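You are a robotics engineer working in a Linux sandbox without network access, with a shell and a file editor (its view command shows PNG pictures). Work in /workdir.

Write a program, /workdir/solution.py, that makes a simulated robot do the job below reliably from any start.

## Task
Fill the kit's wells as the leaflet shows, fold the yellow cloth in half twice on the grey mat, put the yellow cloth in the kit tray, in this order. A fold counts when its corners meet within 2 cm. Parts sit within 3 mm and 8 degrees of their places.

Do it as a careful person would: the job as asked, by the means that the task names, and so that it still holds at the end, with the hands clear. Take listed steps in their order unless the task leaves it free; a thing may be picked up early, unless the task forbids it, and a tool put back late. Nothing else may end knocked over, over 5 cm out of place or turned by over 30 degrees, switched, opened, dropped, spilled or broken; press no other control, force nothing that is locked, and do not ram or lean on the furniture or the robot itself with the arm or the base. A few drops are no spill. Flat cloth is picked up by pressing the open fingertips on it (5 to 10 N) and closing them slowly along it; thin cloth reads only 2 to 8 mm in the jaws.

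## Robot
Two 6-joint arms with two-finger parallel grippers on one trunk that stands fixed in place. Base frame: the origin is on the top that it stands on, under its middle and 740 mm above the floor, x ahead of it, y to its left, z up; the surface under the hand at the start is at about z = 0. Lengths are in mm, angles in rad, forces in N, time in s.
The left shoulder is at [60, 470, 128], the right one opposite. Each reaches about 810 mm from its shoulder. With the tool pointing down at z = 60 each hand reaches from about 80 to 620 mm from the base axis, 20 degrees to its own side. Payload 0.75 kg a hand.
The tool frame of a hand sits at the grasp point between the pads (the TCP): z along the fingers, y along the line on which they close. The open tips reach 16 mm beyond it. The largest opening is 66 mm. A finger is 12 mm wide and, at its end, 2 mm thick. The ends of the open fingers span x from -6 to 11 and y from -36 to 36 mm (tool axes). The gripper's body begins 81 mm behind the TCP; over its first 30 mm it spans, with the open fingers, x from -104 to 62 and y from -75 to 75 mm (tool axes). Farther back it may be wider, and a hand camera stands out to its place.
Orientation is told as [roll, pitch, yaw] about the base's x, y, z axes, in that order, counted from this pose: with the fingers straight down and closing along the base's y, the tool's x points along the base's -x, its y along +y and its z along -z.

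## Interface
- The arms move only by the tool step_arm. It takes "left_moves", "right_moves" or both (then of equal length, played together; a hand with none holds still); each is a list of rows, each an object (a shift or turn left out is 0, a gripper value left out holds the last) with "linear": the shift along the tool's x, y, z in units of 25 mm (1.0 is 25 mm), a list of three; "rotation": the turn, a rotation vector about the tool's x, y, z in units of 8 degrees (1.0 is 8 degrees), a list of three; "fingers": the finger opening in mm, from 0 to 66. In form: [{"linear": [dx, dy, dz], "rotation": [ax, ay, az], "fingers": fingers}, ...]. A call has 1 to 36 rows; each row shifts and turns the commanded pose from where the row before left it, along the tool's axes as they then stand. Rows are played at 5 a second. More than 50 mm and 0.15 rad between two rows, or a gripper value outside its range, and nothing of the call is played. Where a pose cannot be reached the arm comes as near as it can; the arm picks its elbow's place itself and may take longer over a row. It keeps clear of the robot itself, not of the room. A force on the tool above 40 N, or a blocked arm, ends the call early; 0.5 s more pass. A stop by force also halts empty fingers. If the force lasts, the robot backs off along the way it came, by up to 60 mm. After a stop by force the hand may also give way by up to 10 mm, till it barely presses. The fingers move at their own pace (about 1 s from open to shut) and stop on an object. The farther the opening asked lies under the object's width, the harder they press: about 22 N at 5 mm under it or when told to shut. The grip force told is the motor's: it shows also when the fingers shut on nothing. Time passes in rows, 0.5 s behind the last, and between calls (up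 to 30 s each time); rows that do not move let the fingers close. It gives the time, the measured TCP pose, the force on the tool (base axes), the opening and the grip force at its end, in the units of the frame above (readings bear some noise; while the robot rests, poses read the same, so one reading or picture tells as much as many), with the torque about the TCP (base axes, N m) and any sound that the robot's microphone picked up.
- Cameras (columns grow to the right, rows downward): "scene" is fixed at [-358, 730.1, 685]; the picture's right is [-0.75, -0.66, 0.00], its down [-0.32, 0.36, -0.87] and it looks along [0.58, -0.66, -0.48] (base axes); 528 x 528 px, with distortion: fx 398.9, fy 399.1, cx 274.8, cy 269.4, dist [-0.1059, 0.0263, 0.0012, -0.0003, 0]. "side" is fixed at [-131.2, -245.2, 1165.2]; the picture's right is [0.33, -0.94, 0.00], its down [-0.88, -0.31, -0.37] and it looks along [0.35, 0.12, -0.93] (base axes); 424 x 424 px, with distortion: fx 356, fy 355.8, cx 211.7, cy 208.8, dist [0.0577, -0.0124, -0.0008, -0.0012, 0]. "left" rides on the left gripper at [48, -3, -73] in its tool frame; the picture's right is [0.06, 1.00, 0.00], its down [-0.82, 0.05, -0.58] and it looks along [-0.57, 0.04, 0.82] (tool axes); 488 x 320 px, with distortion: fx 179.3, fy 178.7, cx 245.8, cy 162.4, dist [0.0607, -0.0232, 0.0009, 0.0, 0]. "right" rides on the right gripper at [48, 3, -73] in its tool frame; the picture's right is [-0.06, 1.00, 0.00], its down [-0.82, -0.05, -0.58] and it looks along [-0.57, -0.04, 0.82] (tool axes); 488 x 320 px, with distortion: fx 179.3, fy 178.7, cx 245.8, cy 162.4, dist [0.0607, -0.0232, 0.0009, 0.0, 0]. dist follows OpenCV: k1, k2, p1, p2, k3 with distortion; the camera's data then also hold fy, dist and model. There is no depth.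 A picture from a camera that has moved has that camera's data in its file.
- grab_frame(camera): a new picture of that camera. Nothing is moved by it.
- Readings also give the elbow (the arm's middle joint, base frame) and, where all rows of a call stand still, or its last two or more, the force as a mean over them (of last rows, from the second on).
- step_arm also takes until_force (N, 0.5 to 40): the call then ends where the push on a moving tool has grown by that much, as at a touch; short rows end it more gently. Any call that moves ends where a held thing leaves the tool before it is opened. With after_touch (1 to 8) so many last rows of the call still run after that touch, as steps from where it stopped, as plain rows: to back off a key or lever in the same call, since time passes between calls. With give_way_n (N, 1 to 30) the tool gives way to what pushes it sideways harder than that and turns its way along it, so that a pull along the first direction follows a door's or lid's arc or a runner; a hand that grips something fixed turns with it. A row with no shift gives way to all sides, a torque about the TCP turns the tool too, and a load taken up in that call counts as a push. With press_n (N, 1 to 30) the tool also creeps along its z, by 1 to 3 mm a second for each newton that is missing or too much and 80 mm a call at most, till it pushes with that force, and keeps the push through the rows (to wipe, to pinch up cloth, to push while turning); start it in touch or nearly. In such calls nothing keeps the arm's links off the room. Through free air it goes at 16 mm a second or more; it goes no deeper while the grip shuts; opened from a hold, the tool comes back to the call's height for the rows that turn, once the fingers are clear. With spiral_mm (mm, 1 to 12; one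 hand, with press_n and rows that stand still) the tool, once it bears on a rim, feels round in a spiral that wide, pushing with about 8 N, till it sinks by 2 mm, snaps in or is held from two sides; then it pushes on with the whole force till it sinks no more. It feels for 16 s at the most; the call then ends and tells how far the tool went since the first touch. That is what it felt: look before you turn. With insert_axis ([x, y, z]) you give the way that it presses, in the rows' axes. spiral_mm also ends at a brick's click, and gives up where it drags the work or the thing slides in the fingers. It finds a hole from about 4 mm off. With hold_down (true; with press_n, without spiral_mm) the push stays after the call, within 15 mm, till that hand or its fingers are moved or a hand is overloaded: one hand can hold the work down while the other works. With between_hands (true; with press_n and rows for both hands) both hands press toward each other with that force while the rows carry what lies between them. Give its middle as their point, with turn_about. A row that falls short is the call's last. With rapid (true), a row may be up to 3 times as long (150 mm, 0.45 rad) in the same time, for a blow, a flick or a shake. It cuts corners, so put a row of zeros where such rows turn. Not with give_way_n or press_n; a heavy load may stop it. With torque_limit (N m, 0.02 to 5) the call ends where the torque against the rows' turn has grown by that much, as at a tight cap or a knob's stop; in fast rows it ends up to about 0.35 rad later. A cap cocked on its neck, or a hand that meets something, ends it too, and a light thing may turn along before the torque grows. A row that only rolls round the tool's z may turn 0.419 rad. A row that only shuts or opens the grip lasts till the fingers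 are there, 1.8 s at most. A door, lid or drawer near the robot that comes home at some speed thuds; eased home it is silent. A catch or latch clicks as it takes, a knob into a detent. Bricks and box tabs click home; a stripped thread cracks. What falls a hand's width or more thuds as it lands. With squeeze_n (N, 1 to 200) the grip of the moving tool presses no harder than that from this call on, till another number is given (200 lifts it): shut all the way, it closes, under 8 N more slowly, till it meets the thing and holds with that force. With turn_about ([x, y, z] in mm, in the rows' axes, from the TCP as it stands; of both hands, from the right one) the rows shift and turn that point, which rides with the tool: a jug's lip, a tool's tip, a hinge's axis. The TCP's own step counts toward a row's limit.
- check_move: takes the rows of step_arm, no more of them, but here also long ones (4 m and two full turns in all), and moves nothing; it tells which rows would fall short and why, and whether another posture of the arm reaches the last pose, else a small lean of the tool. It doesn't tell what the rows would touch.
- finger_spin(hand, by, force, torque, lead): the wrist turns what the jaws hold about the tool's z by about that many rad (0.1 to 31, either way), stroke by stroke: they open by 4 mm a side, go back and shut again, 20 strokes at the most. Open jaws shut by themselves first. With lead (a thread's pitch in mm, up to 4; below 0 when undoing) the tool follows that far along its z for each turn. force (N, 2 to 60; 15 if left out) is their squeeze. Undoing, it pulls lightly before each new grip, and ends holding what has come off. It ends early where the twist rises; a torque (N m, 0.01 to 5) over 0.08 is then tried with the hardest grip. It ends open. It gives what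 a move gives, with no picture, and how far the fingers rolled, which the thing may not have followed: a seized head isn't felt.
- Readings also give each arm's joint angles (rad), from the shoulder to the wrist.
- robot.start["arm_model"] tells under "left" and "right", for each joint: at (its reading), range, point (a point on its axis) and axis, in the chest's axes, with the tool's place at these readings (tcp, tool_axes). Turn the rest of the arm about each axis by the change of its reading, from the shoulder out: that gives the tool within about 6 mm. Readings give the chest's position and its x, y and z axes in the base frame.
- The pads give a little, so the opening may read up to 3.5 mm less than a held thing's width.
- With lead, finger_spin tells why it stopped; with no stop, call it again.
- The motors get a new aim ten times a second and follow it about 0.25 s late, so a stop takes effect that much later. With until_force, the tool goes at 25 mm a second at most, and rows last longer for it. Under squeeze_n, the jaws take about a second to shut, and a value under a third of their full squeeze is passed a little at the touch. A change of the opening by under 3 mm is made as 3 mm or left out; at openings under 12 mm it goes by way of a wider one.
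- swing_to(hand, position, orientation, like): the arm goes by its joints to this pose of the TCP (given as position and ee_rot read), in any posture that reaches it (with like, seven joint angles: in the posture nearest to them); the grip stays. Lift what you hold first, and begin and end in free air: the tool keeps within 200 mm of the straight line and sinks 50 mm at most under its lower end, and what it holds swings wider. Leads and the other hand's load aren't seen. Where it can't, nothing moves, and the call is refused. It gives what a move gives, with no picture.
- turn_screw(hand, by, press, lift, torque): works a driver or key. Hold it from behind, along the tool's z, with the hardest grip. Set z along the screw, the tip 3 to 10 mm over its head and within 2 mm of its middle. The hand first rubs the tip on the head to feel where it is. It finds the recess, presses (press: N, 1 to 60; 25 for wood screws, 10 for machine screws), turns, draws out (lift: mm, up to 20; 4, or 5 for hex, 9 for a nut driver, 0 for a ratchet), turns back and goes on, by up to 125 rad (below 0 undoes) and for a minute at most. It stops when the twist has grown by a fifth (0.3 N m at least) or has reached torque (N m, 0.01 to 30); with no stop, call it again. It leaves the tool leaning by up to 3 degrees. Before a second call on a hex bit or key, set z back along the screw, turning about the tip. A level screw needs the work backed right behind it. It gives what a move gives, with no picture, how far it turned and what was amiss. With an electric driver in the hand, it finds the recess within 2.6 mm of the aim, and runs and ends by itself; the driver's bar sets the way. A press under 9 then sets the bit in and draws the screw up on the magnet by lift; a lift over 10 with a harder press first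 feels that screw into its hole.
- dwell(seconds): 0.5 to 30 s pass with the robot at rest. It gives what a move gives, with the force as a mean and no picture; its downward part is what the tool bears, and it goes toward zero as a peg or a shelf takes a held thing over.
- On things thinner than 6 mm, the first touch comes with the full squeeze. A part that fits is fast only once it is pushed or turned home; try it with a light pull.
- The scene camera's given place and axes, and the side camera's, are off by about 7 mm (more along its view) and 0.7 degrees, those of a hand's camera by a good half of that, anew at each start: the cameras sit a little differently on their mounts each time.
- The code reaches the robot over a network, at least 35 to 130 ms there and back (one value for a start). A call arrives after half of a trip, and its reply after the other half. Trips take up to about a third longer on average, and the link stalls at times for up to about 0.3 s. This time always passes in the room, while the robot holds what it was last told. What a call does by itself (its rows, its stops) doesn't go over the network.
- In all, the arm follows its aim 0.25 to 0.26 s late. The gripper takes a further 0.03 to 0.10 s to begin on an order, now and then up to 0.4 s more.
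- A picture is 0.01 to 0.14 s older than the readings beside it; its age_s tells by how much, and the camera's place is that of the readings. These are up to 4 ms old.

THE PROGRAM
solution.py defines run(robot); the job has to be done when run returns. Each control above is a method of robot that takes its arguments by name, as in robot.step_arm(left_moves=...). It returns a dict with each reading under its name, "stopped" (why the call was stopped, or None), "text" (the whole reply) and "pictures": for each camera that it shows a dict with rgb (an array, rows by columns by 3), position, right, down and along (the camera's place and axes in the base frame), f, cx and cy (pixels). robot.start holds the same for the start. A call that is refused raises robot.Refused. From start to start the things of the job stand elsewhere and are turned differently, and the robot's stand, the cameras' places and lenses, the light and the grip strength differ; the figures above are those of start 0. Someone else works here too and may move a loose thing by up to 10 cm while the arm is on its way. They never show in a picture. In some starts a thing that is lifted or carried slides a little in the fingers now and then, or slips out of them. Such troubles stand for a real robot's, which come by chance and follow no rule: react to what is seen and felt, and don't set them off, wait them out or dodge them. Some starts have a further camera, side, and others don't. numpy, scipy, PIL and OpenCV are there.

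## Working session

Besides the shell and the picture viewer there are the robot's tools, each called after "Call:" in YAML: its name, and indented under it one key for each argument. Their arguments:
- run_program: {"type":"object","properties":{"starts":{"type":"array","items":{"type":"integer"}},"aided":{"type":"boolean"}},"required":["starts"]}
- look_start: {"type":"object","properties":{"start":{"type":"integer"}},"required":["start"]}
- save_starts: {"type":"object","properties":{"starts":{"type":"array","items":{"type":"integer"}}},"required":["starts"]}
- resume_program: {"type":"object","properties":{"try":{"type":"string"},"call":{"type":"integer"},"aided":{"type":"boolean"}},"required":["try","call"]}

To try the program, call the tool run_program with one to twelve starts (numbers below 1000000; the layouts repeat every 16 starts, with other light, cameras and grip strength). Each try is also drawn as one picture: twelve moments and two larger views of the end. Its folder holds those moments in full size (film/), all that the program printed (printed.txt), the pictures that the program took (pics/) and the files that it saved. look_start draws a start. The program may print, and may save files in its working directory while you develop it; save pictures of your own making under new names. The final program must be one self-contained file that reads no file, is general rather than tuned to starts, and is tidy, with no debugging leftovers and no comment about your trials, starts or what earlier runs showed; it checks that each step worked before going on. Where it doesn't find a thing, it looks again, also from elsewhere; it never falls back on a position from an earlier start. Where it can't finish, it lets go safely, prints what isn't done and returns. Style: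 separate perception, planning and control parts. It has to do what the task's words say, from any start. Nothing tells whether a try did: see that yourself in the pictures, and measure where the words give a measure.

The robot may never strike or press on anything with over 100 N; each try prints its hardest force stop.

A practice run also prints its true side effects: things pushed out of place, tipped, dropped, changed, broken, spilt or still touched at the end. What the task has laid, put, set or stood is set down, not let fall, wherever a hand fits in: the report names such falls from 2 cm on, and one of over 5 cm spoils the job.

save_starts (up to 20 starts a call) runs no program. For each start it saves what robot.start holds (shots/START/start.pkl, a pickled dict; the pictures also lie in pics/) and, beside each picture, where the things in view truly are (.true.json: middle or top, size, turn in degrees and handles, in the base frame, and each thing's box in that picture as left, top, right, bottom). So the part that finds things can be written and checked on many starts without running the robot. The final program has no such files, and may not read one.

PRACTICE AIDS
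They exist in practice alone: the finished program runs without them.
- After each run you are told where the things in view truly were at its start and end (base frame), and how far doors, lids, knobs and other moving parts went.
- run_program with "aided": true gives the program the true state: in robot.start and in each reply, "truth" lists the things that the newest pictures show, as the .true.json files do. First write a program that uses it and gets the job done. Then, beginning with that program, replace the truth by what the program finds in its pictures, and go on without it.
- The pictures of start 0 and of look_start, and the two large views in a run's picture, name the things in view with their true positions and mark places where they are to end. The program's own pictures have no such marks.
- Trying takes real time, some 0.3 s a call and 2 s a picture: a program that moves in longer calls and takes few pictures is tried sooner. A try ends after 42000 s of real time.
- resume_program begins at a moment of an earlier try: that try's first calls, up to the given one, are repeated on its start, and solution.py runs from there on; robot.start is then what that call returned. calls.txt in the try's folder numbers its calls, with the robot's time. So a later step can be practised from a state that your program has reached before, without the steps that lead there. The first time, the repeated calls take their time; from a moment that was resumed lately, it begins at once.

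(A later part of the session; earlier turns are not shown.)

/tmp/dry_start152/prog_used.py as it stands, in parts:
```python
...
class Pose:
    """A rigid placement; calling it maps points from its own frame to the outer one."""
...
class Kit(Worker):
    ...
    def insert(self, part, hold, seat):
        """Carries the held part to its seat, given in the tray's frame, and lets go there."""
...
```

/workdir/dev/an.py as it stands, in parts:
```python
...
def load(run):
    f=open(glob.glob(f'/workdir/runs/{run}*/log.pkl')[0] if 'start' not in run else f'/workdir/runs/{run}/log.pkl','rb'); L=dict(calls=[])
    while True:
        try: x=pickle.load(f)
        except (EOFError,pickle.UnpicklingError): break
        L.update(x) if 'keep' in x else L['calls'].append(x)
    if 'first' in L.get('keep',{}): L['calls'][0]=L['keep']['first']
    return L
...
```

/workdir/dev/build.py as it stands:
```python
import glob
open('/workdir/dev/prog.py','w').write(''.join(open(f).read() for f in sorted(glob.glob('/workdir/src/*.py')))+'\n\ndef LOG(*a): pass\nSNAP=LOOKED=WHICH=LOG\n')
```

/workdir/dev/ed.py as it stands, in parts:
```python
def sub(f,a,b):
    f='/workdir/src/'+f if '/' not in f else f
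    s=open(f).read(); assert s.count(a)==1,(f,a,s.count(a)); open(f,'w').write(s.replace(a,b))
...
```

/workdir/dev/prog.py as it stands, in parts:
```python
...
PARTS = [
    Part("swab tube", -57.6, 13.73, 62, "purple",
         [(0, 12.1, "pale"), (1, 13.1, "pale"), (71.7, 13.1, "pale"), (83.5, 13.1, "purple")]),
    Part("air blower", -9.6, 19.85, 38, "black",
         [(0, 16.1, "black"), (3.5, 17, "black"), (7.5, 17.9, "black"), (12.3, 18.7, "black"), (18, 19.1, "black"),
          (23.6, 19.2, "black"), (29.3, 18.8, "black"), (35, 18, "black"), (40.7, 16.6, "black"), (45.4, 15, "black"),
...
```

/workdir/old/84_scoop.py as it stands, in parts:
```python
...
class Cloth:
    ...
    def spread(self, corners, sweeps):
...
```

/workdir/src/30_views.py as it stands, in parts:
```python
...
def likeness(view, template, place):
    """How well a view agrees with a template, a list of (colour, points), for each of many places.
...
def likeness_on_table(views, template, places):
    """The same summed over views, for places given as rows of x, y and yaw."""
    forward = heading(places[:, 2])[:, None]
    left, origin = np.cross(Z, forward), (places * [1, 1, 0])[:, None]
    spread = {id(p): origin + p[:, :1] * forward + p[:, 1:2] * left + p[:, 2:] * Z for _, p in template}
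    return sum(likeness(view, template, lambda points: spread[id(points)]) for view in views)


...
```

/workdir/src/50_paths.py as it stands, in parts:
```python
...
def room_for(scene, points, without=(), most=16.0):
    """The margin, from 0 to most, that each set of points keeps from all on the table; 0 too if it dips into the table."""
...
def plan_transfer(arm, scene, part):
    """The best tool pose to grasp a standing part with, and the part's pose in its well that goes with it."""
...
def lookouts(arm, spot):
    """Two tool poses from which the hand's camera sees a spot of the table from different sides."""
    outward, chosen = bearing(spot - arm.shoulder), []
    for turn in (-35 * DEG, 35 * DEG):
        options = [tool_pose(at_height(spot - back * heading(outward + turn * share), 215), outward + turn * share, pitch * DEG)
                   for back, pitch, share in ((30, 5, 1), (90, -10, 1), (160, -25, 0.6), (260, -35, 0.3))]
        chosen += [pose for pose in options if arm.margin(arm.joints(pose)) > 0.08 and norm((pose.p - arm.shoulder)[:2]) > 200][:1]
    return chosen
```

```bash
cd /workdir && for s in 151 152 154 155 156 157 158 159 160 161 162; do echo "== $s"; awk '/MOVE peel/{p=1} p{print}' runs/040_start$s/log.txt | grep -E "skim|MOVE (peel|spread|shift|pull|slide)|LOOK|HINDERED|EDGE|pinched" | sed -E 's/\{.*//; s/ +/ /g' | awk '/skim/{sub(/^\[[0-9]+ /,"["); printf "%s ", $0; n=1; next} {if(n)print ""; n=0; print}' | sed -E 's/skim //g' | grep -vE "MOVE (pull|slide|shift)" | cut -c1-330 | head -24; done
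```

```text
== 151
[313 426s] MOVE peel -4 
[438s] l z 12.8 gap 0.0 [443s] l z 11.3 gap 0.0 [449s] l z 8.9 gap 0.0 [454s] l z 9.3 gap 0.0 [466s] l z 4.4 gap 1.9 
[338 466s] pinched l 2N gap 1.9
[360 484s] LOOK peel 4 [[150, 136, 4], [155, 128, 1], [117, 338, 3], [186, 425, 1]] [10, 112, 205, 213, 291, 299] 0.5 28.0 | seen 47 [146, 177, 222, 326] 27.8 35.7 not
[376 501s] LOOK shift 4 [[160, 13, 2], [165, 5, 1], [154, 294, 3], [179, 310, 1]] [9, 30, 281, 289, 298, 305] 0.52 20.0 | seen 49 [146, 150, 297, 308] 6.3 13.5 not
[376 501s] MOVE spread near -51 
[520s] l z 5.6 gap 0.0 r z 5.2 gap 0.0 [526s] l z 5.8 gap 0.0 r z 3.1 gap 1.9 [532s] l z 3.8 gap 1.9 
[397 532s] pinched l 0N gap 1.9 r 1N gap 1.9
[421 558s] LOOK spread near 4 [[64, 61, 1], [331, 45, 9], [349, 339, 1], [63, 352, 1]] [268, 286, 291, 295, 398, 408] 0.95 16.0 | seen 92 [270, 295, 296, 296] 5.4 6.1 not
[437 578s] LOOK slide away 4 [[103, 59, 4], [388, 37, 8], [410, 332, 1], [118, 348, 1]] [286, 288, 292, 296, 410, 412] 0.99 10.0 | seen 95 [285, 294, 295, 299] 1.2 4.9 not
[453 599s] LOOK pull 4 [[102, -34, 5], [388, 16, 9], [342, 305, 1], [54, 257, 1]] [290, 292, 294, 295, 412, 415] 1.0 9.0 | seen 96 [293, 294, 295, 297] 0.5 3.9 ok
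[465 628s] pinched r 11N gap 3.7 l 14N gap 4.4
[496 682s] pinched r 8N gap 5.2
[508 693s] pinched l 2N gap 4.4 r -3N gap 5.2
[547 737s] pinched r 2N gap 3.3
[571 754s] MOVE peel -5 
[765s] l z 10.0 gap 0.0 [770s] l z 12.9 gap 0.0 [777s] l z 8.1 gap 0.0 [783s] l z 8.7 gap 0.0 [790s] l z 11.4 gap 0.0 [797s] l z 5.9 gap 0.0 [803s] l z 4.0 gap 1.9 
[604 803s] pinched l 2N gap 1.9
[626 821s] LOOK peel 4 [[140, 170, 2], [144, 162, 1], [179, 348, 1], [193, 447, 1]] [9, 100, 182, 189, 282, 289] 0.44 46.0 | seen 42 [151, 154, 233, 299] 27.4 9.4 not
== 152
[377 543s] MOVE peel -5 
[553s] l z 12.4 gap 0.0 [557s] l z 12.1 gap 0.0 [564s] l z 7.6 gap 0.0 [568s] l z 9.5 gap 0.0 [580s] l z 5.7 gap 0.0 [586s] l z 7.2 gap 0.0 [600s] l z 4.4 gap 2.2 
[404 600s] pinched l 2N gap 2.2
[427 619s] LOOK peel 4 [[221, 500, 2], [198, 222, 9], [209, 223, 1], [185, 301, 2]] [14, 80, 82, 202, 277, 279] 0.41 30.0 | seen 38 [113, 161, 239, 293] 40.4 17.5 not
[443 638s] LOOK shift 4 [[187, 324, 1], [164, 34, 1], [176, 10, 1], [147, 232, 2]] [27, 100, 199, 224, 291, 314] 0.49 19.0 | seen 46 [121, 156, 281, 323] 15.3 28.2 not
[443 638s] MOVE spread near -51 
[662s] l z 11.0 gap 0.0 r z 5.7 gap 0.0 [668s] l z 7.1 gap 0.0 r z 5.9 gap 0.0 [688s] l z 5.3 gap 0.0 r z 3.0 gap 1.4 [695s] l z 2.9 gap 2.2 
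[468 695s] pinched l 9N gap 2.2 r 1N gap 1.4
[492 720s] LOOK spread near 4 [[89, 358, 1], [303, 316, 1], [235, 297, 1], [249, 356, 1]] [61, 67, 71, 159, 160, 218] 0.39 42.0 | seen 37 [78, 117, 280, 283] 35.0 70.3 not
[508 745s] LOOK pull 4 [[161, 205, 10], [363, 69, 1], [293, 84, 1], [376, 179, 1]] [72, 111, 127, 179, 217, 243] 0.37 35.0 | seen 34 [28, 213, 285, 351] 53.2 37.8 not
[524 765s] LOOK pull 4 [[70, 351, 1], [255, 164, 1], [198, 188, 1], [297, 268, 1]] [62, 112, 127, 208, 242, 264] 0.42 29.0 | seen 38 [57, 200, 230, 326] 53.0 33.8 not
[540 788s] LOOK pull 4 [[169, 241, 1], [356, 62, 1], [304, 83, 1], [381, 174, 1]] [56, 115, 120, 207, 222, 258] 0.41 29.0 | seen 38 [40, 236, 314, 377] 65.3 42.4 not
[556 808s] LOOK pull 4 [[66, 343, 1], [260, 162, 1], [207, 184, 1], [297, 271, 1]] [57, 115, 125, 213, 242, 266] 0.42 28.0 | seen 39 [56, 211, 228, 328] 50.6 30.4 not
[572 831s] LOOK pull 4 [[162, 227, 1], [360, 58, 1], [311, 76, 1], [379, 172, 1]] [52, 116, 118, 211, 224, 260] 0.41 29.0 | seen 37 [72, 215, 235, 275] 54.8 30.2 not
== 154
[408 554s] MOVE peel -4 
[567s] l z 13.0 gap 0.0 [573s] l z 7.5 gap 0.0 [581s] l z 12.8 gap 0.0 [586s] l z 6.3 gap 0.0 [593s] l z 6.2 gap 0.0 [602s] l z 3.8 gap 0.0 [611s] l z 3.6 gap 4.0 
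[442 611s] pinched l 4N gap 4.0
[463 628s] LOOK peel 4 [[189, 443, 1], [153, 161, 2], [155, 156, 1], [150, 294, 2]] [5, 133, 138, 155, 285, 290] 0.42 32.0 | seen 39 [117, 156, 250, 295] 32.8 18.8 not
[463 628s] MOVE spread near -70 
[472 645s] HINDERED a hand met something
[481 655s] LOOK none 4 [[189, 443, 1], [153, 161, 2], [155, 156, 1], [150, 294, 2]] [5, 133, 138, 155, 285, 290] 0.42 32.0 | seen 39 [117, 154, 249, 293] 32.5 19.6 not
[497 684s] LOOK shift 4 [[175, 315, 1], [159, 21, 2], [160, 18, 1], [153, 267, 2]] [3, 53, 246, 249, 294, 297] 0.5 23.0 | seen 47 [137, 148, 293, 298] 5.4 14.1 not
[497 684s] MOVE spread near -55 
[712s] r z 3.6 gap 2.1 l z 7.3 gap 0.0 [718s] l z 5.9 gap 0.0 [729s] l z 4.3 gap 1.9 
[521 729s] pinched r 0N gap 2.1 l 1N gap 1.9
[545 762s] LOOK spread near 4 [[258, 51, 1], [49, 89, 1], [290, 88, 1], [312, 139, 2]] [48, 56, 103, 213, 241, 268] 0.47 47.0 | seen 43 [126, 161, 281, 297] 44.5 56.1 not
[562 782s] LOOK pull 4 [[340, 158, 1], [124, 195, 1], [364, 191, 1], [393, 256, 1]] [42, 71, 112, 219, 240, 276] 0.5 31.0 | seen 46 [81, 141, 331, 335] 37.0 69.2 not
[578 811s] LOOK pull 4 [[338, 154, 2], [139, 125, 1], [372, 46, 1], [400, 132, 1]] [65, 90, 113, 201, 246, 261] 0.62 34.0 | seen 58 [144, 235, 258, 325] 41.6 25.2 not
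[578 811s] EDGE True [(array([140.1, 125.1]), 'c1@1 m0.83'), (array([400.6, -34.9]), 'c2@86 m0.39')]
[578 811s] MOVE spread near -68 
[589 838s] pinched l 8N gap 4.2 r 4N gap 0.0
[591 848s] HINDERED a hand has missed the cloth
[600 859s] LOOK none 4 [[338, 153, 1], [139, 130, 1], [364, 37, 1], [399, 126, 1]] [66, 95, 118, 200, 244, 260] 0.62 32.0 | seen 59 [145, 233, 262, 313] 42.9 28.0 not
== 155
[276 363s] MOVE peel -6 
[373s] l z 10.0 gap 0.0 [379s] l z 11.1 gap 0.0 [385s] l z 6.8 gap 0.0 [392s] l z 8.0 gap 0.0 [399s] l z 7.2 gap 0.0 [409s] l z 4.9 gap 4.1 
[303 409s] pinched l 1N gap 4.1
[325 427s] LOOK peel 4 [[230, 432, 3], [156, 154, 3], [156, 143, 1], [138, 299, 1]] [11, 146, 157, 162, 288, 299] 0.46 25.0 | seen 43 [99, 165, 272, 306] 31.6 51.1 not
[325 427s] MOVE spread near -62 
[453s] r z 6.0 gap 0.0 l z 5.4 gap 0.0 [465s] r z 6.2 gap 0.0 l z 4.6 gap 0.0 [473s] r z 3.2 gap 2.6 l z 3.4 gap 0.0 [483s] l z 3.2 gap 3.0 
[353 483s] pinched r 4N gap 2.6 l 1N gap 3.0
[377 514s] LOOK spread near 4 [[46, 333, 1], [86, 61, 1], [325, 46, 1], [332, 344, 1]] [239, 275, 286, 298, 374, 401] 0.89 24.0 | seen 86 [261, 264, 286, 297] 2.7 22.3 not
[393 535s] LOOK slide away 4 [[102, 350, 1], [124, 59, 1], [383, 40, 1], [394, 337, 1]] [260, 292, 292, 297, 387, 419] 0.97 24.0 | seen 92 [268, 291, 293, 304] 8.9 6.8 not
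[409 556s] LOOK slide near 4 [[39, 345, 1], [96, 61, 1], [330, 44, 1], [333, 340, 1]] [235, 290, 294, 296, 366, 419] 0.94 15.0 | seen 92 [261, 292, 295, 309] 10.8 11.5 not
[425 577s] LOOK slide away 4 [[102, 343, 1], [100, 51, 1], [392, 41, 1], [394, 339, 1]] [292, 292, 292, 298, 411, 419] 1.0 10.0 | seen 96 [289, 292, 295, 299] 1.7 3.8 ok
[436 603s] pinched r 10N gap 3.0 l 12N gap 3.0
[464 655s] pinched r 7N gap 5.2
[478 672s] pinched l 0N gap 4.8 r -2N gap 5.2
[502 698s] MOVE peel -5 
[710s] l z 12.4 gap 0.0 [715s] l z 11.8 gap 0.0 [720s] l z 10.1 gap 0.0 [725s] l z 8.4 gap 0.0 [730s] l z 7.1 gap 1.9 
[523 730s] pinched l 1N gap 1.9
[546 750s] LOOK peel 4 [[230, 501, 1], [181, 223, 3], [183, 211, 1], [156, 349, 1]] [12, 129, 141, 170, 283, 294] 0.44 22.0 | seen 41 [119, 160, 236, 300] 41.4 37.0 not
[562 769s] LOOK shift 4 [[181, 326, 2], [156, 28, 2], [159, 18, 1], [168, 311, 1]] [10, 20, 283, 293, 299, 309] 0.51 13.0 | seen 49 [144, 146, 295, 308] 3.0 5.9 ok
[562 769s] MOVE spread near -52 
[787s] l z 6.6 gap 0.0 r z 4.8 gap 0.0 [804s] l z 4.8 gap 2.6 r z 9.7 gap 0.0 [810s] r z 3.5 gap 3.7 
[581 810s] pinched l 1N gap 2.6 r 4N gap 3.7
[605 837s] LOOK spread near 4 [[63, 351, 1], [54, 62, 1], [71, 65, 1], [183, 204, 1]] [17, 178, 190, 191, 286, 289] 0.48 30.0 | seen 47 [88, 201, 273, 314] 21.3 28.2 not
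== 156
[275 403s] MOVE peel -6 
[418s] l z 14.6 gap 0.0 [425s] l z 9.4 gap 0.0 [430s] l z 9.4 gap 0.0 [434s] l z 9.0 gap 0.0 [440s] l z 7.5 gap 0.0 [445s] l z 4.4 gap 0.0 [458s] l z 4.3 gap 2.3 
[310 458s] pinched l 3N gap 2.3
[333 478s] LOOK peel 4 [[246, 508, 1], [173, 234, 2], [174, 228, 1], [161, 320, 1]] [6, 87, 93, 206, 284, 289] 0.4 28.0 | seen 37 [162, 171, 179, 316] 66.7 23.5 not
[349 497s] LOOK shift 4 [[205, 328, 3], [155, 38, 2], [155, 34, 1], [146, 182, 1]] [4, 144, 148, 157, 294, 298] 0.47 22.0 | seen 43 [104, 159, 294, 300] 12.9 27.6 not
[349 497s] MOVE spread near -52 
[517s] r z 4.6 gap 0.0 l z 6.7 gap 0.0 [522s] r z 4.3 gap 0.0 l z 5.9 gap 0.0 [527s] r z 4.3 gap 0.0 l z 3.9 gap 0.0 [549s] r z 2.4 gap 2.9 l z 2.4 gap 2.5 
[370 549s] pinched r 4N gap 2.9 l 1N gap 2.5
[393 580s] LOOK spread near 4 [[46, 354, 2], [44, 68, 1], [325, 48, 2], [331, 343, 1]] [281, 285, 286, 295, 397, 413] 0.94 16.0 | seen 91 [273, 288, 290, 292] 5.3 5.9 not
[409 601s] LOOK slide away 4 [[104, 351, 1], [86, 66, 1], [383, 42, 2], [389, 339, 1]] [285, 286, 297, 297, 408, 416] 0.99 11.0 | seen 93 [286, 289, 292, 294] 1.9 5.5 not
[425 622s] LOOK slide near 4 [[38, 355, 1], [38, 64, 1], [333, 60, 2], [330, 352, 1]] [291, 292, 292, 295, 410, 417] 1.0 9.0 | seen 95 [286, 292, 295, 296] 3.0 4.5 not
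[441 642s] LOOK slide away 4 [[99, 352, 1], [94, 65, 1], [391, 55, 2], [388, 350, 1]] [287, 289, 295, 297, 409, 417] 0.99 9.0 | seen 94 [287, 289, 294, 294] 1.8 4.8 ok
[452 669s] pinched r 8N gap 2.7 l 16N gap 3.1
[480 717s] pinched r 7N gap 3.1
[488 730s] pinched l 1N gap 4.9 r -2N gap 3.1
[528 775s] pinched r 0N gap 4.0
[567 810s] pinched r 0N gap 3.4
[589 826s] MOVE peel -18 
[840s] r z 17.1 gap 0.0 [846s] r z 15.6 gap 0.0 [851s] r z 12.6 gap 0.0 [856s] r z 12.5 gap 0.0 [869s] r z 9.4 gap 0.0 [881s] r z 10.2 gap 2.0 
[616 881s] pinched r 0N gap 2.0
[640 904s] LOOK peel 4 [[226, 226, 10], [91, -23, 3], [89, -28, 1], [152, 15, 1]] [6, 72, 76, 224, 284, 289] 0.4 33.0 | seen 37 [122, 158, 222, 289] 41.9 14.4 not
== 157
[317 436s] MOVE peel -5 
[446s] l z 10.3 gap 0.0 [453s] l z 16.2 gap 0.0 [459s] l z 11.2 gap 0.0 [465s] l z 7.9 gap 0.0 [470s] l z 7.7 gap 0.0 [482s] l z 4.2 gap 7.8 
[344 482s] pinched l 1N gap 7.8
[367 502s] LOOK peel 4 [[157, 167, 2], [165, 151, 1], [146, 284, 1], [208, 448, 1]] [17, 118, 134, 176, 286, 300] 0.4 44.0 | seen 38 [74, 167, 261, 304] 30.3 18.4 not
[367 502s] MOVE spread near -69 
[527s] l z 6.1 gap 2.0 r z 7.8 gap 0.0 [534s] r z 3.1 gap 0.0 [542s] r z 4.7 gap 0.0 [549s] r z 4.5 gap 0.0 [560s] r z 2.8 gap 4.2 
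[401 560s] pinched l 0N gap 2.0 r 6N gap 4.2
[425 589s] LOOK spread near 4 [[29, 87, 1], [72, 62, 1], [230, 256, 2], [65, 344, 1]] [50, 187, 251, 259, 263, 282] 0.55 41.0 | seen 53 [104, 248, 283, 301] 32.0 22.3 not
[441 613s] LOOK pull 4 [[279, -80, 1], [315, -64, 1], [266, 207, 1], [114, 161, 1]] [39, 159, 275, 287, 292, 301] 0.52 36.0 | seen 48 [131, 195, 264, 318] 15.7 34.1 not
[441 613s] EDGE True [(array([117.2, 160.4]), 'c3@3 m0.72'), (array([280. , -78.9]), 'c0@2 m0.67')]
[441 613s] MOVE spread near -65 
[451 636s] pinched l 10N gap 4.2 r 8N gap 6.2
[467 665s] LOOK spread near 4 [[57, 54, 1], [89, 60, 1], [247, 244, 6], [53, 346, 1]] [32, 220, 243, 269, 289, 292] 0.55 36.0 | seen 51 [78, 268, 279, 312] 33.1 28.1 not
[483 689s] LOOK pull 4 [[264, -89, 1], [270, -55, 1], [289, 185, 10], [133, 165, 1]] [35, 157, 241, 259, 275, 286] 0.47 34.0 | seen 44 [121, 182, 252, 305] 19.7 31.0 not
[483 689s] EDGE True [(array([134.6, 164.3]), 'c3@1 m0.95'), (array([270.2, -97.2]), 'c0@10 m0.43')]
[483 689s] MOVE spread near -61 
[494 713s] pinched l 9N gap 3.6 r 4N gap 4.2
[510 741s] LOOK spread near 4 [[48, 60, 1], [85, 94, 5], [244, 238, 1], [51, 342, 1]] [50, 215, 220, 251, 265, 282] 0.54 35.0 | seen 51 [86, 253, 280, 305] 30.3 27.7 not
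[526 766s] LOOK pull 4 [[294, -95, 1], [286, -55, 1], [301, 194, 3], [117, 139, 1]] [41, 193, 250, 257, 289, 294] 0.51 32.0 | seen 48 [111, 200, 267, 307] 17.8 27.6 not
[526 766s] EDGE True [(array([119.2, 137.4]), 'c3@3 m0.81'), (array([294.9, -94.4]), 'c0@1 m0.54')]
[526 766s] MOVE spread near -66 
[540 789s] pinched l 7N gap 2.2 r 9N gap 4.2
[556 815s] LOOK spread near 4 [[46, 69, 1], [86, 97, 1], [305, 236, 1], [54, 331, 1]] [48, 237, 260, 262, 269, 308] 0.54 29.0 | seen 51 [82, 252, 252, 293] 36.9 25.1 not
[572 838s] LOOK pull 4 [[269, -82, 1], [265, -39, 1], [345, 207, 1], [133, 179, 4]] [43, 214, 255, 259, 294, 299] 0.5 40.0 | seen 46 [132, 195, 249, 309] 17.8 41.1 not
== 158
[319 429s] MOVE peel -5 
[442s] l z 13.7 gap 0.0 [447s] l z 10.3 gap 0.0 [453s] l z 8.8 gap 0.0 [465s] l z 5.9 gap 0.0 [474s] l z 5.7 gap 0.0 [481s] l z 6.6 gap 0.0 [490s] l z 4.2 gap 3.0 
[354 490s] pinched l 6N gap 3.0
[375 508s] LOOK peel 4 [[200, 446, 1], [154, 175, 4], [159, 160, 1], [194, 306, 2]] [16, 136, 140, 150, 274, 288] 0.41 37.0 | seen 39 [150, 151, 209, 293] 29.1 8.6 not
[375 508s] MOVE spread near -72 
[535s] r z 8.0 gap 0.0 l z 5.6 gap 2.3 [544s] r z 3.4 gap 0.0 [557s] r z 3.9 gap 2.6 
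[401 557s] pinched r 0N gap 2.6 l 1N gap 2.3
[426 586s] LOOK spread near 4 [[78, 345, 24], [63, 80, 1], [339, 85, 5], [326, 308, 2]] [224, 251, 266, 276, 348, 369] 0.72 34.0 | seen 68 [241, 250, 251, 252] 2.2 25.3 not
[444 615s] LOOK pull 4 [[139, 305, 21], [104, 18, 7], [395, -3, 4], [388, 235, 1]] [238, 260, 290, 293, 358, 401] 0.85 25.0 | seen 81 [257, 265, 273, 295] 8.2 27.9 not
[444 615s] EDGE True [(array([104.3, 16.9]), 'c1@1 m0.86'), (array([394.7, -1.9]), 'c2@1 m0.80')]
[444 615s] MOVE spread away -65 
[455 641s] pinched r 9N gap 4.3 l 8N gap 3.6
[471 672s] LOOK spread away 4 [[119, 6, 4], [401, 35, 2], [347, 311, 1], [110, 302, 1]] [237, 281, 284, 295, 381, 394] 0.91 22.0 | seen 87 [262, 267, 291, 296] 1.4 13.7 not
[487 693s] LOOK slide near 4 [[55, 23, 4], [347, 29, 8], [347, 318, 1], [54, 319, 1]] [289, 292, 293, 296, 412, 415] 1.0 8.0 | seen 96 [290, 292, 294, 297] 1.0 3.3 ok
[499 721s] pinched r 8N gap 3.6 l 10N gap 4.0
[525 772s] pinched r 8N gap 6.6
[532 785s] pinched l 3N gap 4.3 r -2N gap 3.6
[556 811s] MOVE peel -6 
[827s] l z 13.8 gap 0.0 [834s] l z 11.5 gap 0.0 [839s] l z 10.0 gap 0.0 [845s] l z 8.0 gap 0.0 [849s] l z 7.2 gap 0.0 [860s] l z 5.2 gap 1.0 
[587 860s] pinched l 5N gap 1.0
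[609 878s] LOOK peel 4 [[157, 183, 1], [159, 183, 5], [177, 190, 3], [165, 186, 5]] [4, 7, 9, 13, 19, 21] 0.27 19.0 | seen 26 [146, 154, 159, 163] 5.3 11.2 not
== 159
[357 497s] MOVE peel -18 
[511s] r z 16.6 gap 0.0 [517s] r z 12.1 gap 0.0 [524s] r z 12.1 gap 0.0 [529s] r z 11.5 gap 0.0 [542s] r z 9.5 gap 1.7 
[383 542s] pinched r 1N gap 1.7
[407 565s] LOOK peel 4 [[13, -156, 15], [15, -154, 5], [16, -152, 6], [15, -151, 13]] [2, 6, 7, 9, 10, 10] 0.26 20.0 | seen 25 [144, 149, 152, 154] 1.7 3.3 not
[407 565s] MOVE peel -18 
[582s] r z 17.0 gap 0.0 [587s] r z 13.8 gap 0.0 [593s] r z 12.6 gap 0.0 [599s] r z 11.6 gap 0.0 [604s] r z 11.4 gap 0.0 [616s] r z 9.7 gap 1.9 
[435 616s] pinched r 1N gap 1.9
[459 640s] LOOK peel 4 [[198, 216, 1], [83, -9, 4], [90, -38, 4], [206, -23, 1]] [30, 117, 124, 239, 252, 276] 0.41 30.0 | seen 38 [112, 166, 233, 280] 22.9 17.0 not
[459 640s] MOVE spread near -63 
[677s] r z 6.7 gap 0.0 l z 5.3 gap 3.6 [684s] r z 6.6 gap 0.0 [697s] r z 4.6 gap 0.0 [707s] r z 4.1 gap 2.3 
[488 707s] pinched r 3N gap 2.3 l 3N gap 3.4
[512 740s] LOOK spread near 4 [[40, 328, 25], [73, 84, 1], [314, 72, 1], [306, 369, 1]] [241, 248, 271, 297, 369, 375] 0.8 32.0 | seen 78 [246, 256, 262, 304] 7.4 19.8 not
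[528 762s] LOOK slide away 4 [[79, 351, 7], [86, 79, 1], [373, 68, 1], [367, 364, 1]] [272, 287, 288, 296, 400, 408] 0.93 25.0 | seen 89 [266, 278, 296, 298] 9.2 19.8 not
[544 783s] LOOK slide near 4 [[21, 346, 6], [61, 58, 5], [343, 89, 1], [309, 377, 1]] [284, 290, 290, 291, 405, 412] 0.98 12.0 | seen 94 [287, 292, 294, 296] 2.5 8.2 ok
[554 808s] pinched r 10N gap 4.0 l 14N gap 3.4
[585 860s] pinched r 5N gap 3.0
[599 880s] pinched l 3N gap 4.4 r -1N gap 3.0
[636 924s] pinched r 1N gap 3.6
[676 961s] pinched r 1N gap 4.0
== 160
[307 425s] MOVE peel -5 
[435s] l z 10.9 gap 0.0 [441s] l z 12.5 gap 0.0 [447s] l z 8.4 gap 0.0 [451s] l z 7.7 gap 0.0 [456s] l z 7.6 gap 0.0 [468s] l z 5.0 gap 0.8 
[330 468s] pinched l 1N gap 0.8
[353 486s] LOOK peel 4 [[135, 123, 1], [143, 127, 4], [145, 132, 6], [141, 126, 8]] [5, 6, 7, 9, 10, 14] 0.27 17.0 | seen 26 [146, 150, 156, 160] 1.6 5.7 not
[353 486s] MOVE peel -5 
[500s] l z 11.9 gap 0.0 [504s] l z 11.4 gap 0.0 [509s] l z 9.0 gap 0.0 [513s] l z 8.7 gap 0.0 [525s] l z 4.6 gap 0.4 [538s] l z 5.5 gap 0.0 [550s] l z 4.4 gap 2.3 
[385 550s] pinched l 1N gap 2.3
[407 568s] LOOK peel 4 [[146, 169, 2], [153, 158, 1], [174, 326, 1], [162, 369, 1]] [13, 45, 160, 169, 201, 211] 0.4 30.0 | seen 38 [139, 152, 223, 255] 12.3 9.5 not
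[407 568s] MOVE spread near -69 
[594s] l z 9.9 gap 0.0 r z 8.9 gap 0.0 [607s] l z 7.8 gap 0.0 r z 3.9 gap 2.5 [617s] l z 3.3 gap 3.4 
[431 617s] pinched l 17N gap 3.4 r 0N gap 2.5
[455 646s] LOOK spread near 4 [[50, 88, 1], [282, 96, 1], [339, 321, 1], [102, 288, 1]] [207, 232, 233, 239, 263, 372] 0.8 35.0 | seen 76 [253, 260, 261, 261] 5.9 23.7 not
[471 667s] LOOK slide away 4 [[107, 69, 1], [311, 111, 1], [392, 327, 1], [125, 290, 1]] [208, 221, 231, 257, 269, 385] 0.85 20.0 | seen 82 [253, 255, 276, 299] 12.6 19.4 not
[487 688s] LOOK slide near 4 [[48, 68, 1], [282, 98, 1], [339, 341, 1], [86, 281, 1]] [217, 236, 250, 260, 268, 399] 0.92 17.0 | seen 88 [254, 283, 289, 301] 10.1 21.3 not
[503 709s] LOOK slide away 4 [[106, 63, 1], [311, 104, 1], [398, 335, 1], [135, 281, 1]] [209, 219, 248, 249, 268, 399] 0.91 18.0 | seen 86 [250, 253, 299, 313] 18.3 22.6 not
[519 731s] LOOK pull 4 [[168, -29, 1], [373, 18, 1], [434, 273, 1], [149, 262, 1]] [210, 262, 286, 292, 331, 402] 0.93 24.0 | seen 88 [253, 292, 294, 298] 7.8 9.9 not
[519 731s] EDGE True [(array([150.6, 259.2]), 'c3@3 m0.76'), (array([164.1, -31. ]), 'c0@5 m0.54')]
[519 731s] MOVE spread near -51 
[533 758s] pinched l 11N gap 4.0 r 7N gap 3.6
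[549 784s] LOOK spread near 4 [[65, 61, 1], [334, 46, 1], [348, 335, 1], [117, 349, 3]] [231, 270, 289, 292, 372, 394] 0.89 22.0 | seen 86 [260, 265, 294, 294] 0.7 4.9 not
[565 805s] LOOK slide away 4 [[102, 57, 6], [387, 37, 1], [406, 328, 1], [118, 348, 1]] [286, 289, 291, 292, 407, 411] 0.99 11.0 | seen 95 [288, 293, 293, 294] 0.7 5.6 ok
[579 832s] pinched r 4N gap 2.7 l 10N gap 2.7
[609 883s] pinched r 3N gap 2.9
[618 897s] pinched l 0N gap 4.8 r -1N gap 2.9
== 161
[342 462s] MOVE peel -4 
[476s] l z 12.9 gap 0.0 [482s] l z 14.3 gap 0.0 [489s] l z 8.1 gap 0.0 [494s] l z 10.6 gap 0.0 [500s] l z 7.5 gap 0.0 [505s] l z 4.9 gap 2.0 
[373 505s] pinched l 5N gap 2.0
[395 523s] LOOK peel 4 [[197, 443, 4], [154, 159, 2], [156, 154, 1], [156, 305, 1]] [5, 144, 146, 151, 287, 292] 0.42 30.0 | seen 39 [106, 157, 261, 297] 28.3 14.4 not
[395 523s] MOVE spread near -69 
[548s] r z 8.9 gap 0.0 l z 7.0 gap 0.0 [556s] r z 7.2 gap 0.0 l z 5.4 gap 2.4 [567s] r z 6.3 gap 7.2 
[420 567s] pinched r 4N gap 7.2 l 0N gap 2.4
[444 601s] LOOK spread near 4 [[62, 339, 1], [65, 56, 1], [77, 49, 1], [197, 205, 1]] [14, 190, 197, 199, 283, 290] 0.49 27.0 | seen 46 [105, 225, 225, 310] 29.7 17.4 not
[460 626s] LOOK pull 4 [[121, 154, 1], [271, -95, 4], [298, -86, 1], [278, 130, 1]] [29, 159, 216, 225, 292, 299] 0.54 25.0 | seen 50 [119, 216, 239, 319] 25.6 16.6 not
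[460 626s] EDGE True [(array([122.8, 152.7]), 'c0@3 m0.77'), (array([272.7, -94. ]), 'c1@2 m0.71')]
[460 626s] MOVE spread near -69 
[474 653s] pinched l 8N gap 3.2 r 6N gap 8.0
[490 682s] LOOK spread near 4 [[73, 344, 1], [61, 58, 1], [72, 66, 11], [291, 219, 1]] [17, 252, 267, 278, 281, 286] 0.52 31.0 | seen 49 [68, 247, 267, 307] 40.1 30.5 not
[506 706s] LOOK pull 4 [[145, 133, 1], [274, -117, 1], [310, -101, 1], [379, 158, 1]] [40, 235, 268, 282, 287, 295] 0.54 24.0 | seen 50 [98, 235, 238, 301] 28.7 26.1 not
[506 706s] EDGE True [(array([132.6, 119.3]), 'c0@18 m0.53'), (array([ 277.2, -115.6]), 'c1@3 m0.72')]
[506 706s] MOVE spread near -69 
[518 733s] pinched r 10N gap 7.6 l 7N gap 2.4
[534 762s] LOOK spread near 4 [[93, 350, 15], [63, 71, 1], [68, 61, 8], [257, 244, 1]] [13, 196, 260, 263, 281, 290] 0.49 27.0 | seen 46 [72, 240, 245, 327] 41.9 33.8 not
[550 786s] LOOK pull 4 [[158, 135, 11], [272, -111, 1], [290, -119, 2], [369, 134, 1]] [20, 211, 264, 265, 272, 287] 0.53 20.0 | seen 49 [80, 246, 251, 311] 33.2 30.7 not
[550 786s] EDGE True [(array([138.6, 118.1]), 'c0@26 m0.76'), (array([ 294.6, -125.9]), 'c2@8 m0.49')]
[550 786s] MOVE spread near -62 
[560 808s] pinched l 8N gap 4.4 r 9N gap 8.0
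[576 835s] LOOK spread near 4 [[84, 343, 14], [49, 78, 2], [301, 56, 1], [278, 333, 1]] [195, 253, 267, 277, 342, 360] 0.78 30.0 | seen 74 [226, 235, 291, 295] 2.1 15.0 not
== 162
[425 554s] MOVE peel -18 
[565s] r z 15.0 gap 0.0 [571s] r z 17.4 gap 0.0 [576s] r z 14.2 gap 0.0 [581s] r z 11.5 gap 0.0 [585s] r z 11.6 gap 0.0 [598s] r z 9.1 gap 2.4 
[448 598s] pinched r 1N gap 2.4
[472 620s] LOOK peel 4 [[206, 212, 1], [81, -12, 2], [79, -26, 1], [243, -35, 1]] [14, 163, 164, 250, 257, 270] 0.42 35.0 | seen 39 [126, 163, 236, 272] 16.0 16.9 not
[472 620s] MOVE spread near -67 
[651s] l z 6.1 gap 2.2 r z 7.3 gap 0.0 [659s] r z 3.1 gap 0.0 [677s] r z 3.3 gap 0.0 [684s] r z 5.7 gap 2.0 
[500 684s] pinched l 1N gap 2.2 r 7N gap 2.0
[524 717s] LOOK spread near 4 [[70, 350, 27], [31, 94, 3], [309, 58, 1], [312, 355, 1]] [244, 261, 281, 297, 378, 384] 0.84 30.0 | seen 80 [246, 257, 268, 305] 9.0 15.8 not
[540 738s] LOOK slide away 4 [[87, 351, 2], [73, 75, 4], [369, 55, 1], [374, 352, 1]] [276, 287, 296, 297, 409, 409] 0.96 14.0 | seen 92 [272, 289, 295, 298] 3.6 3.7 not
[556 758s] LOOK slide near 4 [[32, 363, 1], [24, 74, 4], [317, 65, 1], [320, 358, 1]] [288, 289, 293, 293, 410, 412] 0.98 11.0 | seen 93 [283, 291, 292, 295] 1.7 6.9 not
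[572 778s] LOOK slide away 4 [[85, 346, 2], [81, 67, 5], [377, 58, 1], [374, 355, 1]] [279, 289, 296, 297, 410, 411] 0.98 12.0 | seen 93 [275, 293, 295, 297] 2.6 3.7 not
[588 800s] LOOK pull 4 [[22, 243, 1], [90, -42, 4], [378, 31, 1], [301, 316, 1]] [288, 293, 295, 297, 414, 416] 1.0 9.0 | seen 95 [289, 293, 293, 296] 0.7 5.6 ok
[599 827s] pinched r 8N gap 2.7 l 12N gap 3.2
[628 876s] pinched r 7N gap 3.7
[636 890s] pinched r -1N gap 3.6 l 0N gap 4.8
[674 933s] pinched r 1N gap 5.3
[698 950s] MOVE peel -6 
[963s] l z 13.1 gap 0.0 [969s] l z 9.5 gap 0.0 [975s] l z 9.2 gap 0.0 [980s] l z 9.1 gap 0.0 [997s] l z 6.1 gap 0.2 [1009s] l z 4.8 gap 2.6 
[723 1009s] pinched l 5N gap 2.6
[745 1027s] LOOK peel 4 [[231, 431, 1], [154, 169, 3], [154, 158, 1], [173, 312, 1]] [11, 133, 144, 155, 273, 284] 0.42 30.0 | seen 40 [109, 157, 263, 269] 7.4 19.4 not
```

```bash
cd /workdir && cp -r src old/040 && cat dev/ed.py dev/dryjob.py dev/drykit.py dev/mock.py /tmp/t.py; cat src/35_scene.py | sed -n 1,80p
```

```text
def sub(f,a,b):
    f='/workdir/src/'+f if '/' not in f else f
    s=open(f).read(); assert s.count(a)==1,(f,a,s.count(a)); open(f,'w').write(s.replace(a,b))
def block(f,start,end,new):
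    f='/workdir/src/'+f if '/' not in f else f
    s=open(f).read(); a=s.index(start); b=s.index(end,a+1) if end else len(s); open(f,'w').write(s[:a]+new+s[b:])
"""dryjob.py START: solution.py under its harness on the mock, with made-up outlines"""
import sys,os,json,glob; sys.path.insert(0,'/workdir/dev')
N=int(sys.argv[1]); os.makedirs(f'/tmp/dry_start{N}',exist_ok=True); os.chdir(f'/tmp/dry_start{N}')
from mock import *
k=N%16; arms,sc=pickle.load(open('/workdir/dev/scenes.pkl','rb'))[2]; sc.parts={p:sc.tray*p.well for p in PARTS}; sc.seated=list(PARTS)
start=pickle.load(open(f'/workdir/shots/2/start.pkl','rb'))
start['truth']=[t for f in glob.glob(f'/workdir/shots/2/pics/*.true.json') for t in (lambda j: j if isinstance(j,list) else j.get('things',j.get('truth')))(json.load(open(f)))]
sq=ClothPlanner(arms,sc).square; flat=outline_of(sq*Pose([-25,-20,0])*placed(0,0,.3),148,148)
strip=outline_of(STRIP_PLACES[0]*Pose(-54*X),74,148); packet=outline_of(PACKET_PLACES[0]*Pose(-60*X),72,74)
heap=outline_of(sq*Pose([-75,-70,0]),70,70); after=dict(pull=flat,peel=outline_of(placed(297,304,80*DEG),148,76),shift=outline_of(placed(230,140,64*DEG),148,76),smooth=outline_of(gate_of(sc)*Pose([-115,-10,0]),74,74),stow=outline_of(sc.tray*Pose(-32*X),74,74)); after.update({'first fold':strip,'second fold':packet})
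def survey(d):
    for n,h in d.hands.items(): h.arm=d.arms[n]=arms[n]
    d.move(PARKS); return sc,heap
last=[heap]; make0=Cloth.make
def make(c,m): make0(c,m); last[0]=after.get(m.kind,flat)
Cloth.make=make; P.survey=survey; Kit.fill=Kit.check_tray=lambda k: None; P.Outline=lambda *a: copy.copy(last[0])
g={}; exec(open('/workdir/solution.py').read(),g); g['run'](Mock(start))
print(''.join(l[:170].rstrip()+'\n' for l in open('log.txt') if not any(w in l for w in ('touch','PULL','pinched'))))
"""drykit.py LAYOUT: every branch of the parts' course on the kinematic mock, with perception stubbed"""
import sys; sys.path.insert(0,'/workdir/dev')
from mock import *
np.set_printoptions(precision=1,suppress=True,linewidth=200)
P.LOG=lambda *a: a[0] in ('HINDERED','again') and print('   ',*a)
S=pickle.load(open('/workdir/dev/scenes.pkl','rb')); k=int(sys.argv[1])
arms,sc=S[k]; import json,glob
T={t['name']:t for f in glob.glob(f'/workdir/shots/{k}/pics/*.true.json') for t in (lambda j: j if isinstance(j,list) else j.get('things',j.get('truth')))(json.load(open(f))) if 'centre' in t}
where={p:Pose(at_height(T[p.name]['centre'],0)) for p in PARTS}; sc.parts={p:where[p] for p in PARTS[1:]}; sc.seated=[]
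m=Mock(pickle.load(open(f'/workdir/shots/{k}/start.pkl','rb'))); d=Driver(m)
for n,h in d.hands.items(): h.arm=d.arms[n]=arms[n]
kit=Kit(d,sc); cur=[None]; put0=kit.put_in
def put(part): cur[0]=part; put0(part); print(part.name,'in',round(m.t))
kit.put_in=put; rep0=m.reply
def reply():
    r=rep0()
    if m.gap['right']<1 and cur[0]: r['right_finger_gap']=2*cur[0].radius_at(cur[0].grip_height)-3; r['right_gripper_force']=30
    return r
m.reply=reply
def script(answers,default):
    return lambda *a,**kw: default(*a,**kw) if not answers or answers.pop(0) else None
P.search_part=script([0,1,0,1],lambda v,p,s: where[p]); P.fit_resting_part=script([1,0],lambda v,p,pose: pose)
P.fit_held_part=script([1,0],lambda v,p,t,h: h); P.fit_tray=script([1,1,1,1,1,0,0,0,1],lambda v,t,spread=3: t); P.find_tray=lambda v: sc.tray.shifted(10*X)
P.is_seen_at=script([1,0,1,0,0],lambda *a: True)
P.survey=lambda d_: (_ for _ in ()).throw(Unfinished('test'))
d.move({'right':PARKS['right']}); kit.fill(); kit.check_tray(); m.gap['right']=0; d.take(m.reply()); d.retire(); print(m.gap,d.hands['right'].pose.p); P.run(m)
"""kinematic stand-in for the robot, to find exceptions without a sim"""
import sys,pickle,copy; sys.path.insert(0,'/workdir/dev')
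import numpy as np
import prog as P
from prog import *
class Mock:
    class Refused(Exception): pass
    def __init__(s,start):
        s.start=start; s.t=0; s.pose={}; s.gap={}; s.mount={}
        for n in ('left','right'):
            r,p,y=start[n+'_ee_rot']; s.pose[n]=tool_pose(start[n+'_position'],y,p,r); s.gap[n]=66.; s.mount[n]=s.pose[n].inverse()*View(start['pictures'][n]).read_pose
    def reply(s):
        d=dict(time=s.t,stopped=None,text='')
        for n,p in s.pose.items():
            d.update({n+'_position':p.p.tolist(),n+'_ee_rot':Rotation.from_matrix(p.R@POINTING_DOWN).as_euler('xyz').tolist(),n+'_finger_gap':max(s.gap[n],5.),n+'_wrist_force':[0,0,0],n+'_gripper_force':30*(s.gap[n]<5)})
        return d
    def step_arm(s,**kw):
        for n in s.pose:
            rows=kw.get(n+'_moves',[]); assert len(rows)<=36
            for row in rows:
                l,a=np.array(row.get('linear',[0,0,0.]))*25,np.array(row.get('rotation',[0,0,0.]))*8*DEG; assert norm(l)<=50 and norm(a)<=.15
                s.pose[n]=s.pose[n]*Pose(l,rotation(a)); s.gap[n]=row.get('fingers',s.gap[n])
        s.t+=.5+.2*max(len(kw.get(n+'_moves',[])) for n in s.pose); return s.reply()
    def swing_to(s,hand,position,orientation): s.pose[hand]=tool_pose(position,*orientation[::-1]); return s.reply()
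    def dwell(s,seconds): return s.reply()
    def grab_frame(s,camera):
        pic=dict(s.start['pictures'][camera])
        if camera in s.pose:
            c=s.pose[camera]*s.mount[camera]; pic.update(position=c.p.tolist(),right=c.R[:,0].tolist(),down=c.R[:,1].tolist(),along=c.R[:,2].tolist())
        return dict(s.reply(),pictures={camera:pic})
def outline_of(pose,hx,hy):
    o=Outline.__new__(Outline); o.origin=at_height(pose.p,1.5)-[400,400,0]; tips=pose([[-hx,-hy,0],[hx,-hy,0],[hx,hy,0],[-hx,hy,0]])
    o.mask=cv2.fillPoly(np.zeros((800,800),np.uint8),[np.int32(np.rint((tips-o.origin)[:,:2]))],1); c=cv2.findContours(o.mask,cv2.RETR_EXTERNAL,cv2.CHAIN_APPROX_NONE)[0][0]
    o.area=cv2.contourArea(c); o.centre=pose.p; o.points=o.origin*[1,1,0]+o.evened(c[::-1,0]); o.sure=np.ones(len(o.points),bool); o.has_moved=lambda v: False
    return o
import sys; sys.path.insert(0,'/workdir/dev')
from mock import *
import time
np.set_printoptions(precision=0,suppress=True,linewidth=200)
S=pickle.load(open('/workdir/dev/scenes.pkl','rb')); print(len(S),type(S))
def show(tag,gen):
    t=time.time(); m=next(iter(gen),None)
    print('  ',tag,None if m is None else (m.kind,round(merit_of(m.sweeps)),{n:(s.poses[0](TIP),np.round(s.poses[0].R[:,2]*100),s.poses[-1](TIP),np.round(s.poses[-1].R[:,2]*100)) for n,s in m.sweeps.items()}).__repr__().replace('array',''),round(time.time()-t,1)); return m
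for k in map(int,sys.argv[1:]):
    arms,sc=S[k]; sc.parts={p:sc.tray*p.well for p in PARTS}; sc.seated=list(PARTS); pl=ClothPlanner(arms,sc); g=gate_of(sc)
    print(k,'gate',g.p,round(bearing(g.R[:,0])/DEG),'leaflet',sc.leaflet.p)
    packet=outline_of(PACKET_PLACES[0]*Pose(-48*X),75,74)
    m=show('smooth',pl.smoothings(packet)); a,b=[m.sweeps['right'].poses[i](TIP) for i in (-2,-1)]
    p2=outline_of(placed(*b[:2],bearing(b-a))*Pose(-62*X),74,74)
    show('stow',pl.stows(p2)); show('peel',pl.peels(packet)); show('peel2',pl.peels(p2)); show('peel tray',pl.peels(outline_of(sc.tray*Pose([-32,0,0]),74,74)))
    show('open',pl.openings(outline_of(STRIP_PLACES[0]*Pose(-54*X),74,148)))
    for x,y,h in ((297,304,80),(260,250,85),(230,140,64),(230,140,80),(200,70,60)):
        show(f'open {x} {y} {h}',pl.next_moves(outline_of(placed(x,y,h*DEG),148,76),1,True,['peel'],[np.zeros(3)]))


# ======================================================================================
# Perception: tray, mat and leaflet, and the arms' calibration on them
# ======================================================================================

def outline(half, count):
    """Points round a level rectangle of these half sides, at the height half[2]."""
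    run = np.linspace(-0.85, 0.85, count)
    return np.concatenate([grid([-1, 1], run, [1]), grid(run, [-1, 1], [1])]) * half


TRAY_TEMPLATE = [("blue", np.r_[grid(np.linspace(-120, 50, 4), [-112, -60, 60, 112], [15]), grid([-120, 50], [-20, 20], [15])]),
                 ("dark", grid([78, 124], np.linspace(-112, 112, 6), [FOAM_TOP])),
                 ("not blue", outline(TRAY_RIM + [16, 16, -15], 5))]
MAT_TEMPLATE = [("not wood", outline(MAT_HALF - [12, 12, 0], 12)), ("wood", outline(MAT_HALF + [12, 12, 0], 12))]


def leaflet_face(up, across):
    """Points in the plane of the leaflet's front, by share of its height and by y."""
    spots = grid(up, across)
    return np.c_[LEAFLET_HALF[0] * (spots[:, 0] - 1), spots[:, 1], LEAFLET_HEIGHT * spots[:, 0]]


LEAFLET_TEMPLATE = [("white", np.r_[leaflet_face([0.03, 0.86], np.linspace(-200, 200, 9)),
                                    leaflet_face(np.linspace(0.1, 0.8, 6), [-204, 204])]),
                    ("not white", np.r_[grid([-LEAFLET_HALF[0] - 9], np.linspace(-200, 200, 12), [0]),
                                        leaflet_face(np.linspace(0.03, 0.3, 5), [-222, 222])])]


def tray_edges(eye):
    """The tray's edges that show from a point in its frame: those out of blue, and those out of black."""
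    blue, black = [], []
    for axis, run in ((X, 112 * Y), (Y, 116 * X)):
        for outward in (axis, -axis):
            beyond = eye @ outward - TRAY_RIM @ axis
            if abs(beyond - 10) > 30:
                size = TRAY_RIM if beyond < 0 else TRAY_FOOT
                middle = (outward + Z) * size
                blue.append(Edge.line(middle - run, middle + run, outward, 32))
    for corner, other, inward in (((1, -1), (1, 1), -X), ((1, 1), (0.6, 1), -Y), ((1, -1), (0.6, -1), Y)):
        start, end = (np.r_[ends * TRAY_INSIDE, FOAM_TOP] for ends in (np.array(corner), np.array(other)))
        if (eye - start) @ inward < 0:
            start, end = at_height(start, TRAY_RIM[2]), at_height(end, TRAY_RIM[2])
        blue.append(Edge.line(start + 10 * unit(end - start), end - 4 * unit(end - start), inward, int(norm(end - start) / 6)))
    middle = np.array([FOAM_FRONT, 0, FOAM_TOP if eye[0] > FOAM_FRONT else TRAY_FLOOR])
    blue.append(Edge.line(middle - 116 * Y, middle + 116 * Y, X, 36))
    angles = np.linspace(0, 2 * np.pi, 20, endpoint=False)
    for part in PARTS:
        centre = np.array([WELLS_X, part.well_y, FOAM_TOP])
        rim = centre + part.well_radius * heading(angles)
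        on_floor = rim + (rim - eye) * (FOAM_TOP - TRAY_FLOOR) / (eye[2] - FOAM_TOP)
        beyond = norm((on_floor - centre)[:, :2]) - part.well_radius
        blue.append(Edge.circle(centre, part.well_radius, angles[beyond < -2.5]))
        black.append(Edge.circle(centre, part.well_radius, angles[beyond > 3.5]))
    return Edge.joined(blue), Edge.joined(black)


def sight_tray(view, camera, reach):
    blue, black = tray_edges(camera.p)
    return Sighting.joined([sight(view, camera, blue, view.rgb[..., 2] - view.rgb[..., 0], reach, 12),
                            sight(view, camera, black, -view.rgb.mean(2), min(reach, 3), 6)])


def sight_mat(view, camera, reach):
    edges = [Edge.line(outward * MAT_HALF - 0.95 * run * MAT_HALF, outward * MAT_HALF + 0.95 * run * MAT_HALF, outward, 40)
             for outward, run in ((X, Y), (-X, Y), (Y, X), (-Y, X))]
    return sight(view, camera, Edge.joined(edges), view.rgb[..., 2] - view.rgb[..., 0], reach, 14)


def finger_edges(gap):
    edges = []
    for side in (1, -1):
        near, far, back, outer, flank = np.array([[9.1, 0, 16], [-0.9, 0, 16], [-15.1, 3.3, -30], [9.1, 1.5, 16], [14.8, 10.8, -10]]) * [1, side, 1] + side * gap / 2 * Y
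        for start, end, outward, count in ((near, far, Z, 6), (far, back, -X, 12), (outer, flank, X + side * Y, 12)):
            edges.append(Edge.line(start + 0.15 * (end - start), end - 0.15 * (end - start), outward, count))
    return Edge.joined(edges)


def sight_fingers(views, mount):
```

```bash
cd /workdir && cat > /tmp/e.py <<'E'
import sys; sys.path.insert(0,'/workdir/dev')
from ed import *
sub('50_paths.py','''((30, 5, 1), (90, -10, 1), (160, -25, 0.6), (260, -35, 0.3))]''','''((30, 5, 1), (-40, 18, 1), (-110, 32, 1), (90, -10, 1), (160, -25, 0.6), (260, -35, 0.3))]''')
sub('30_views.py','''return sum(likeness(view, template, lambda points: spread[id(points)]) for view in views)''','''return sum((likeness(view, template, lambda points: spread[id(points)]) for view in views), np.zeros(len(places)))''')
E
python3 /tmp/e.py; python3 dev/build.py; cat > /tmp/map.py <<'E'
import sys; sys.path.insert(0,'/workdir/dev')
from mock import *
import json,glob
S=pickle.load(open('/workdir/dev/scenes.pkl','rb'))
allp=[]
for k in range(16):
    T={t['name']:t for f in glob.glob(f'/workdir/shots/{k}/pics/*.true.json') for t in (lambda j: j if isinstance(j,list) else j.get('things',j.get('truth')))(json.load(open(f))) if 'centre' in t}
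    print(k,[tuple(np.round(T[p.name]['centre'][:2]).astype(int).tolist()) for p in PARTS],np.round(S[k][1].leaflet.p))
k=int(sys.argv[1]); arms,sc=S[k]; arm=arms['right']; part=PARTS[4]
for y in range(170,-620,-40):
    row=''
    for x in range(100,660,40):
        sc.parts={part:Pose([x,y,0])}
        if room_for(sc,np.array([[x,y,6.]]),without=PARTS,most=40)<24: row+='  # '; continue
        try: plan_transfer(arm,sc,part); c='o'
        except Unfinished: c='X'
        row+=f' {c}{len(lookouts(arm,np.array([x,y,0.])))} '
    print(f'{y:5d}',row)
print('     ',''.join(f'{x:4d}' for x in range(100,660,40)))
E
time python3 /tmp/map.py 9
```

```text
0 [(387, -113), (360, -43), (282, -16), (383, -176), (234, -447)] [525. -66.   0.]
1 [(222, -388), (341, -320), (396, -107), (253, -461), (422, -440)] [527. -74.   0.]
2 [(318, -190), (322, -406), (314, -60), (508, -360), (343, -321)] [497.  30.   0.]
3 [(306, 11), (336, -263), (398, -360), (311, -344), (416, -433)] [ 528. -100.    0.]
4 [(264, -8), (323, -110), (325, -4), (334, -186), (325, -302)] [ 504. -135.    0.]
5 [(354, -346), (310, -440), (347, -68), (374, -245), (298, -242)] [ 527. -130.    0.]
6 [(247, -26), (333, -232), (361, -5), (268, -422), (376, -393)] [525. -69.   0.]
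7 [(296, -68), (362, -46), (352, -259), (447, -370), (334, -174)] [533. -90.   0.]
8 [(286, -36), (366, -389), (224, -36), (278, -337), (311, -190)] [475. -70.   0.]
9 [(353, -131), (362, -301), (324, -407), (355, 51), (282, -473)] [506. -96.   0.]
10 [(300, -216), (318, -405), (353, -128), (329, -300), (378, -214)] [536. -86.   0.]
11 [(303, -67), (231, -413), (389, -97), (405, -331), (335, -170)] [527. -72.   0.]Traceback (most recent call last):
  File "/tmp/map.py", line 8, in <module>
    print(k,[tuple(np.round(T[p.name]['centre'][:2]).astype(int).tolist()) for p in PARTS],np.round(S[k][1].leaflet.p))
                                                                                                    ~^^^
KeyError: 12

real	0m0.684s
user	0m0.651s
sys	0m0.112s
```

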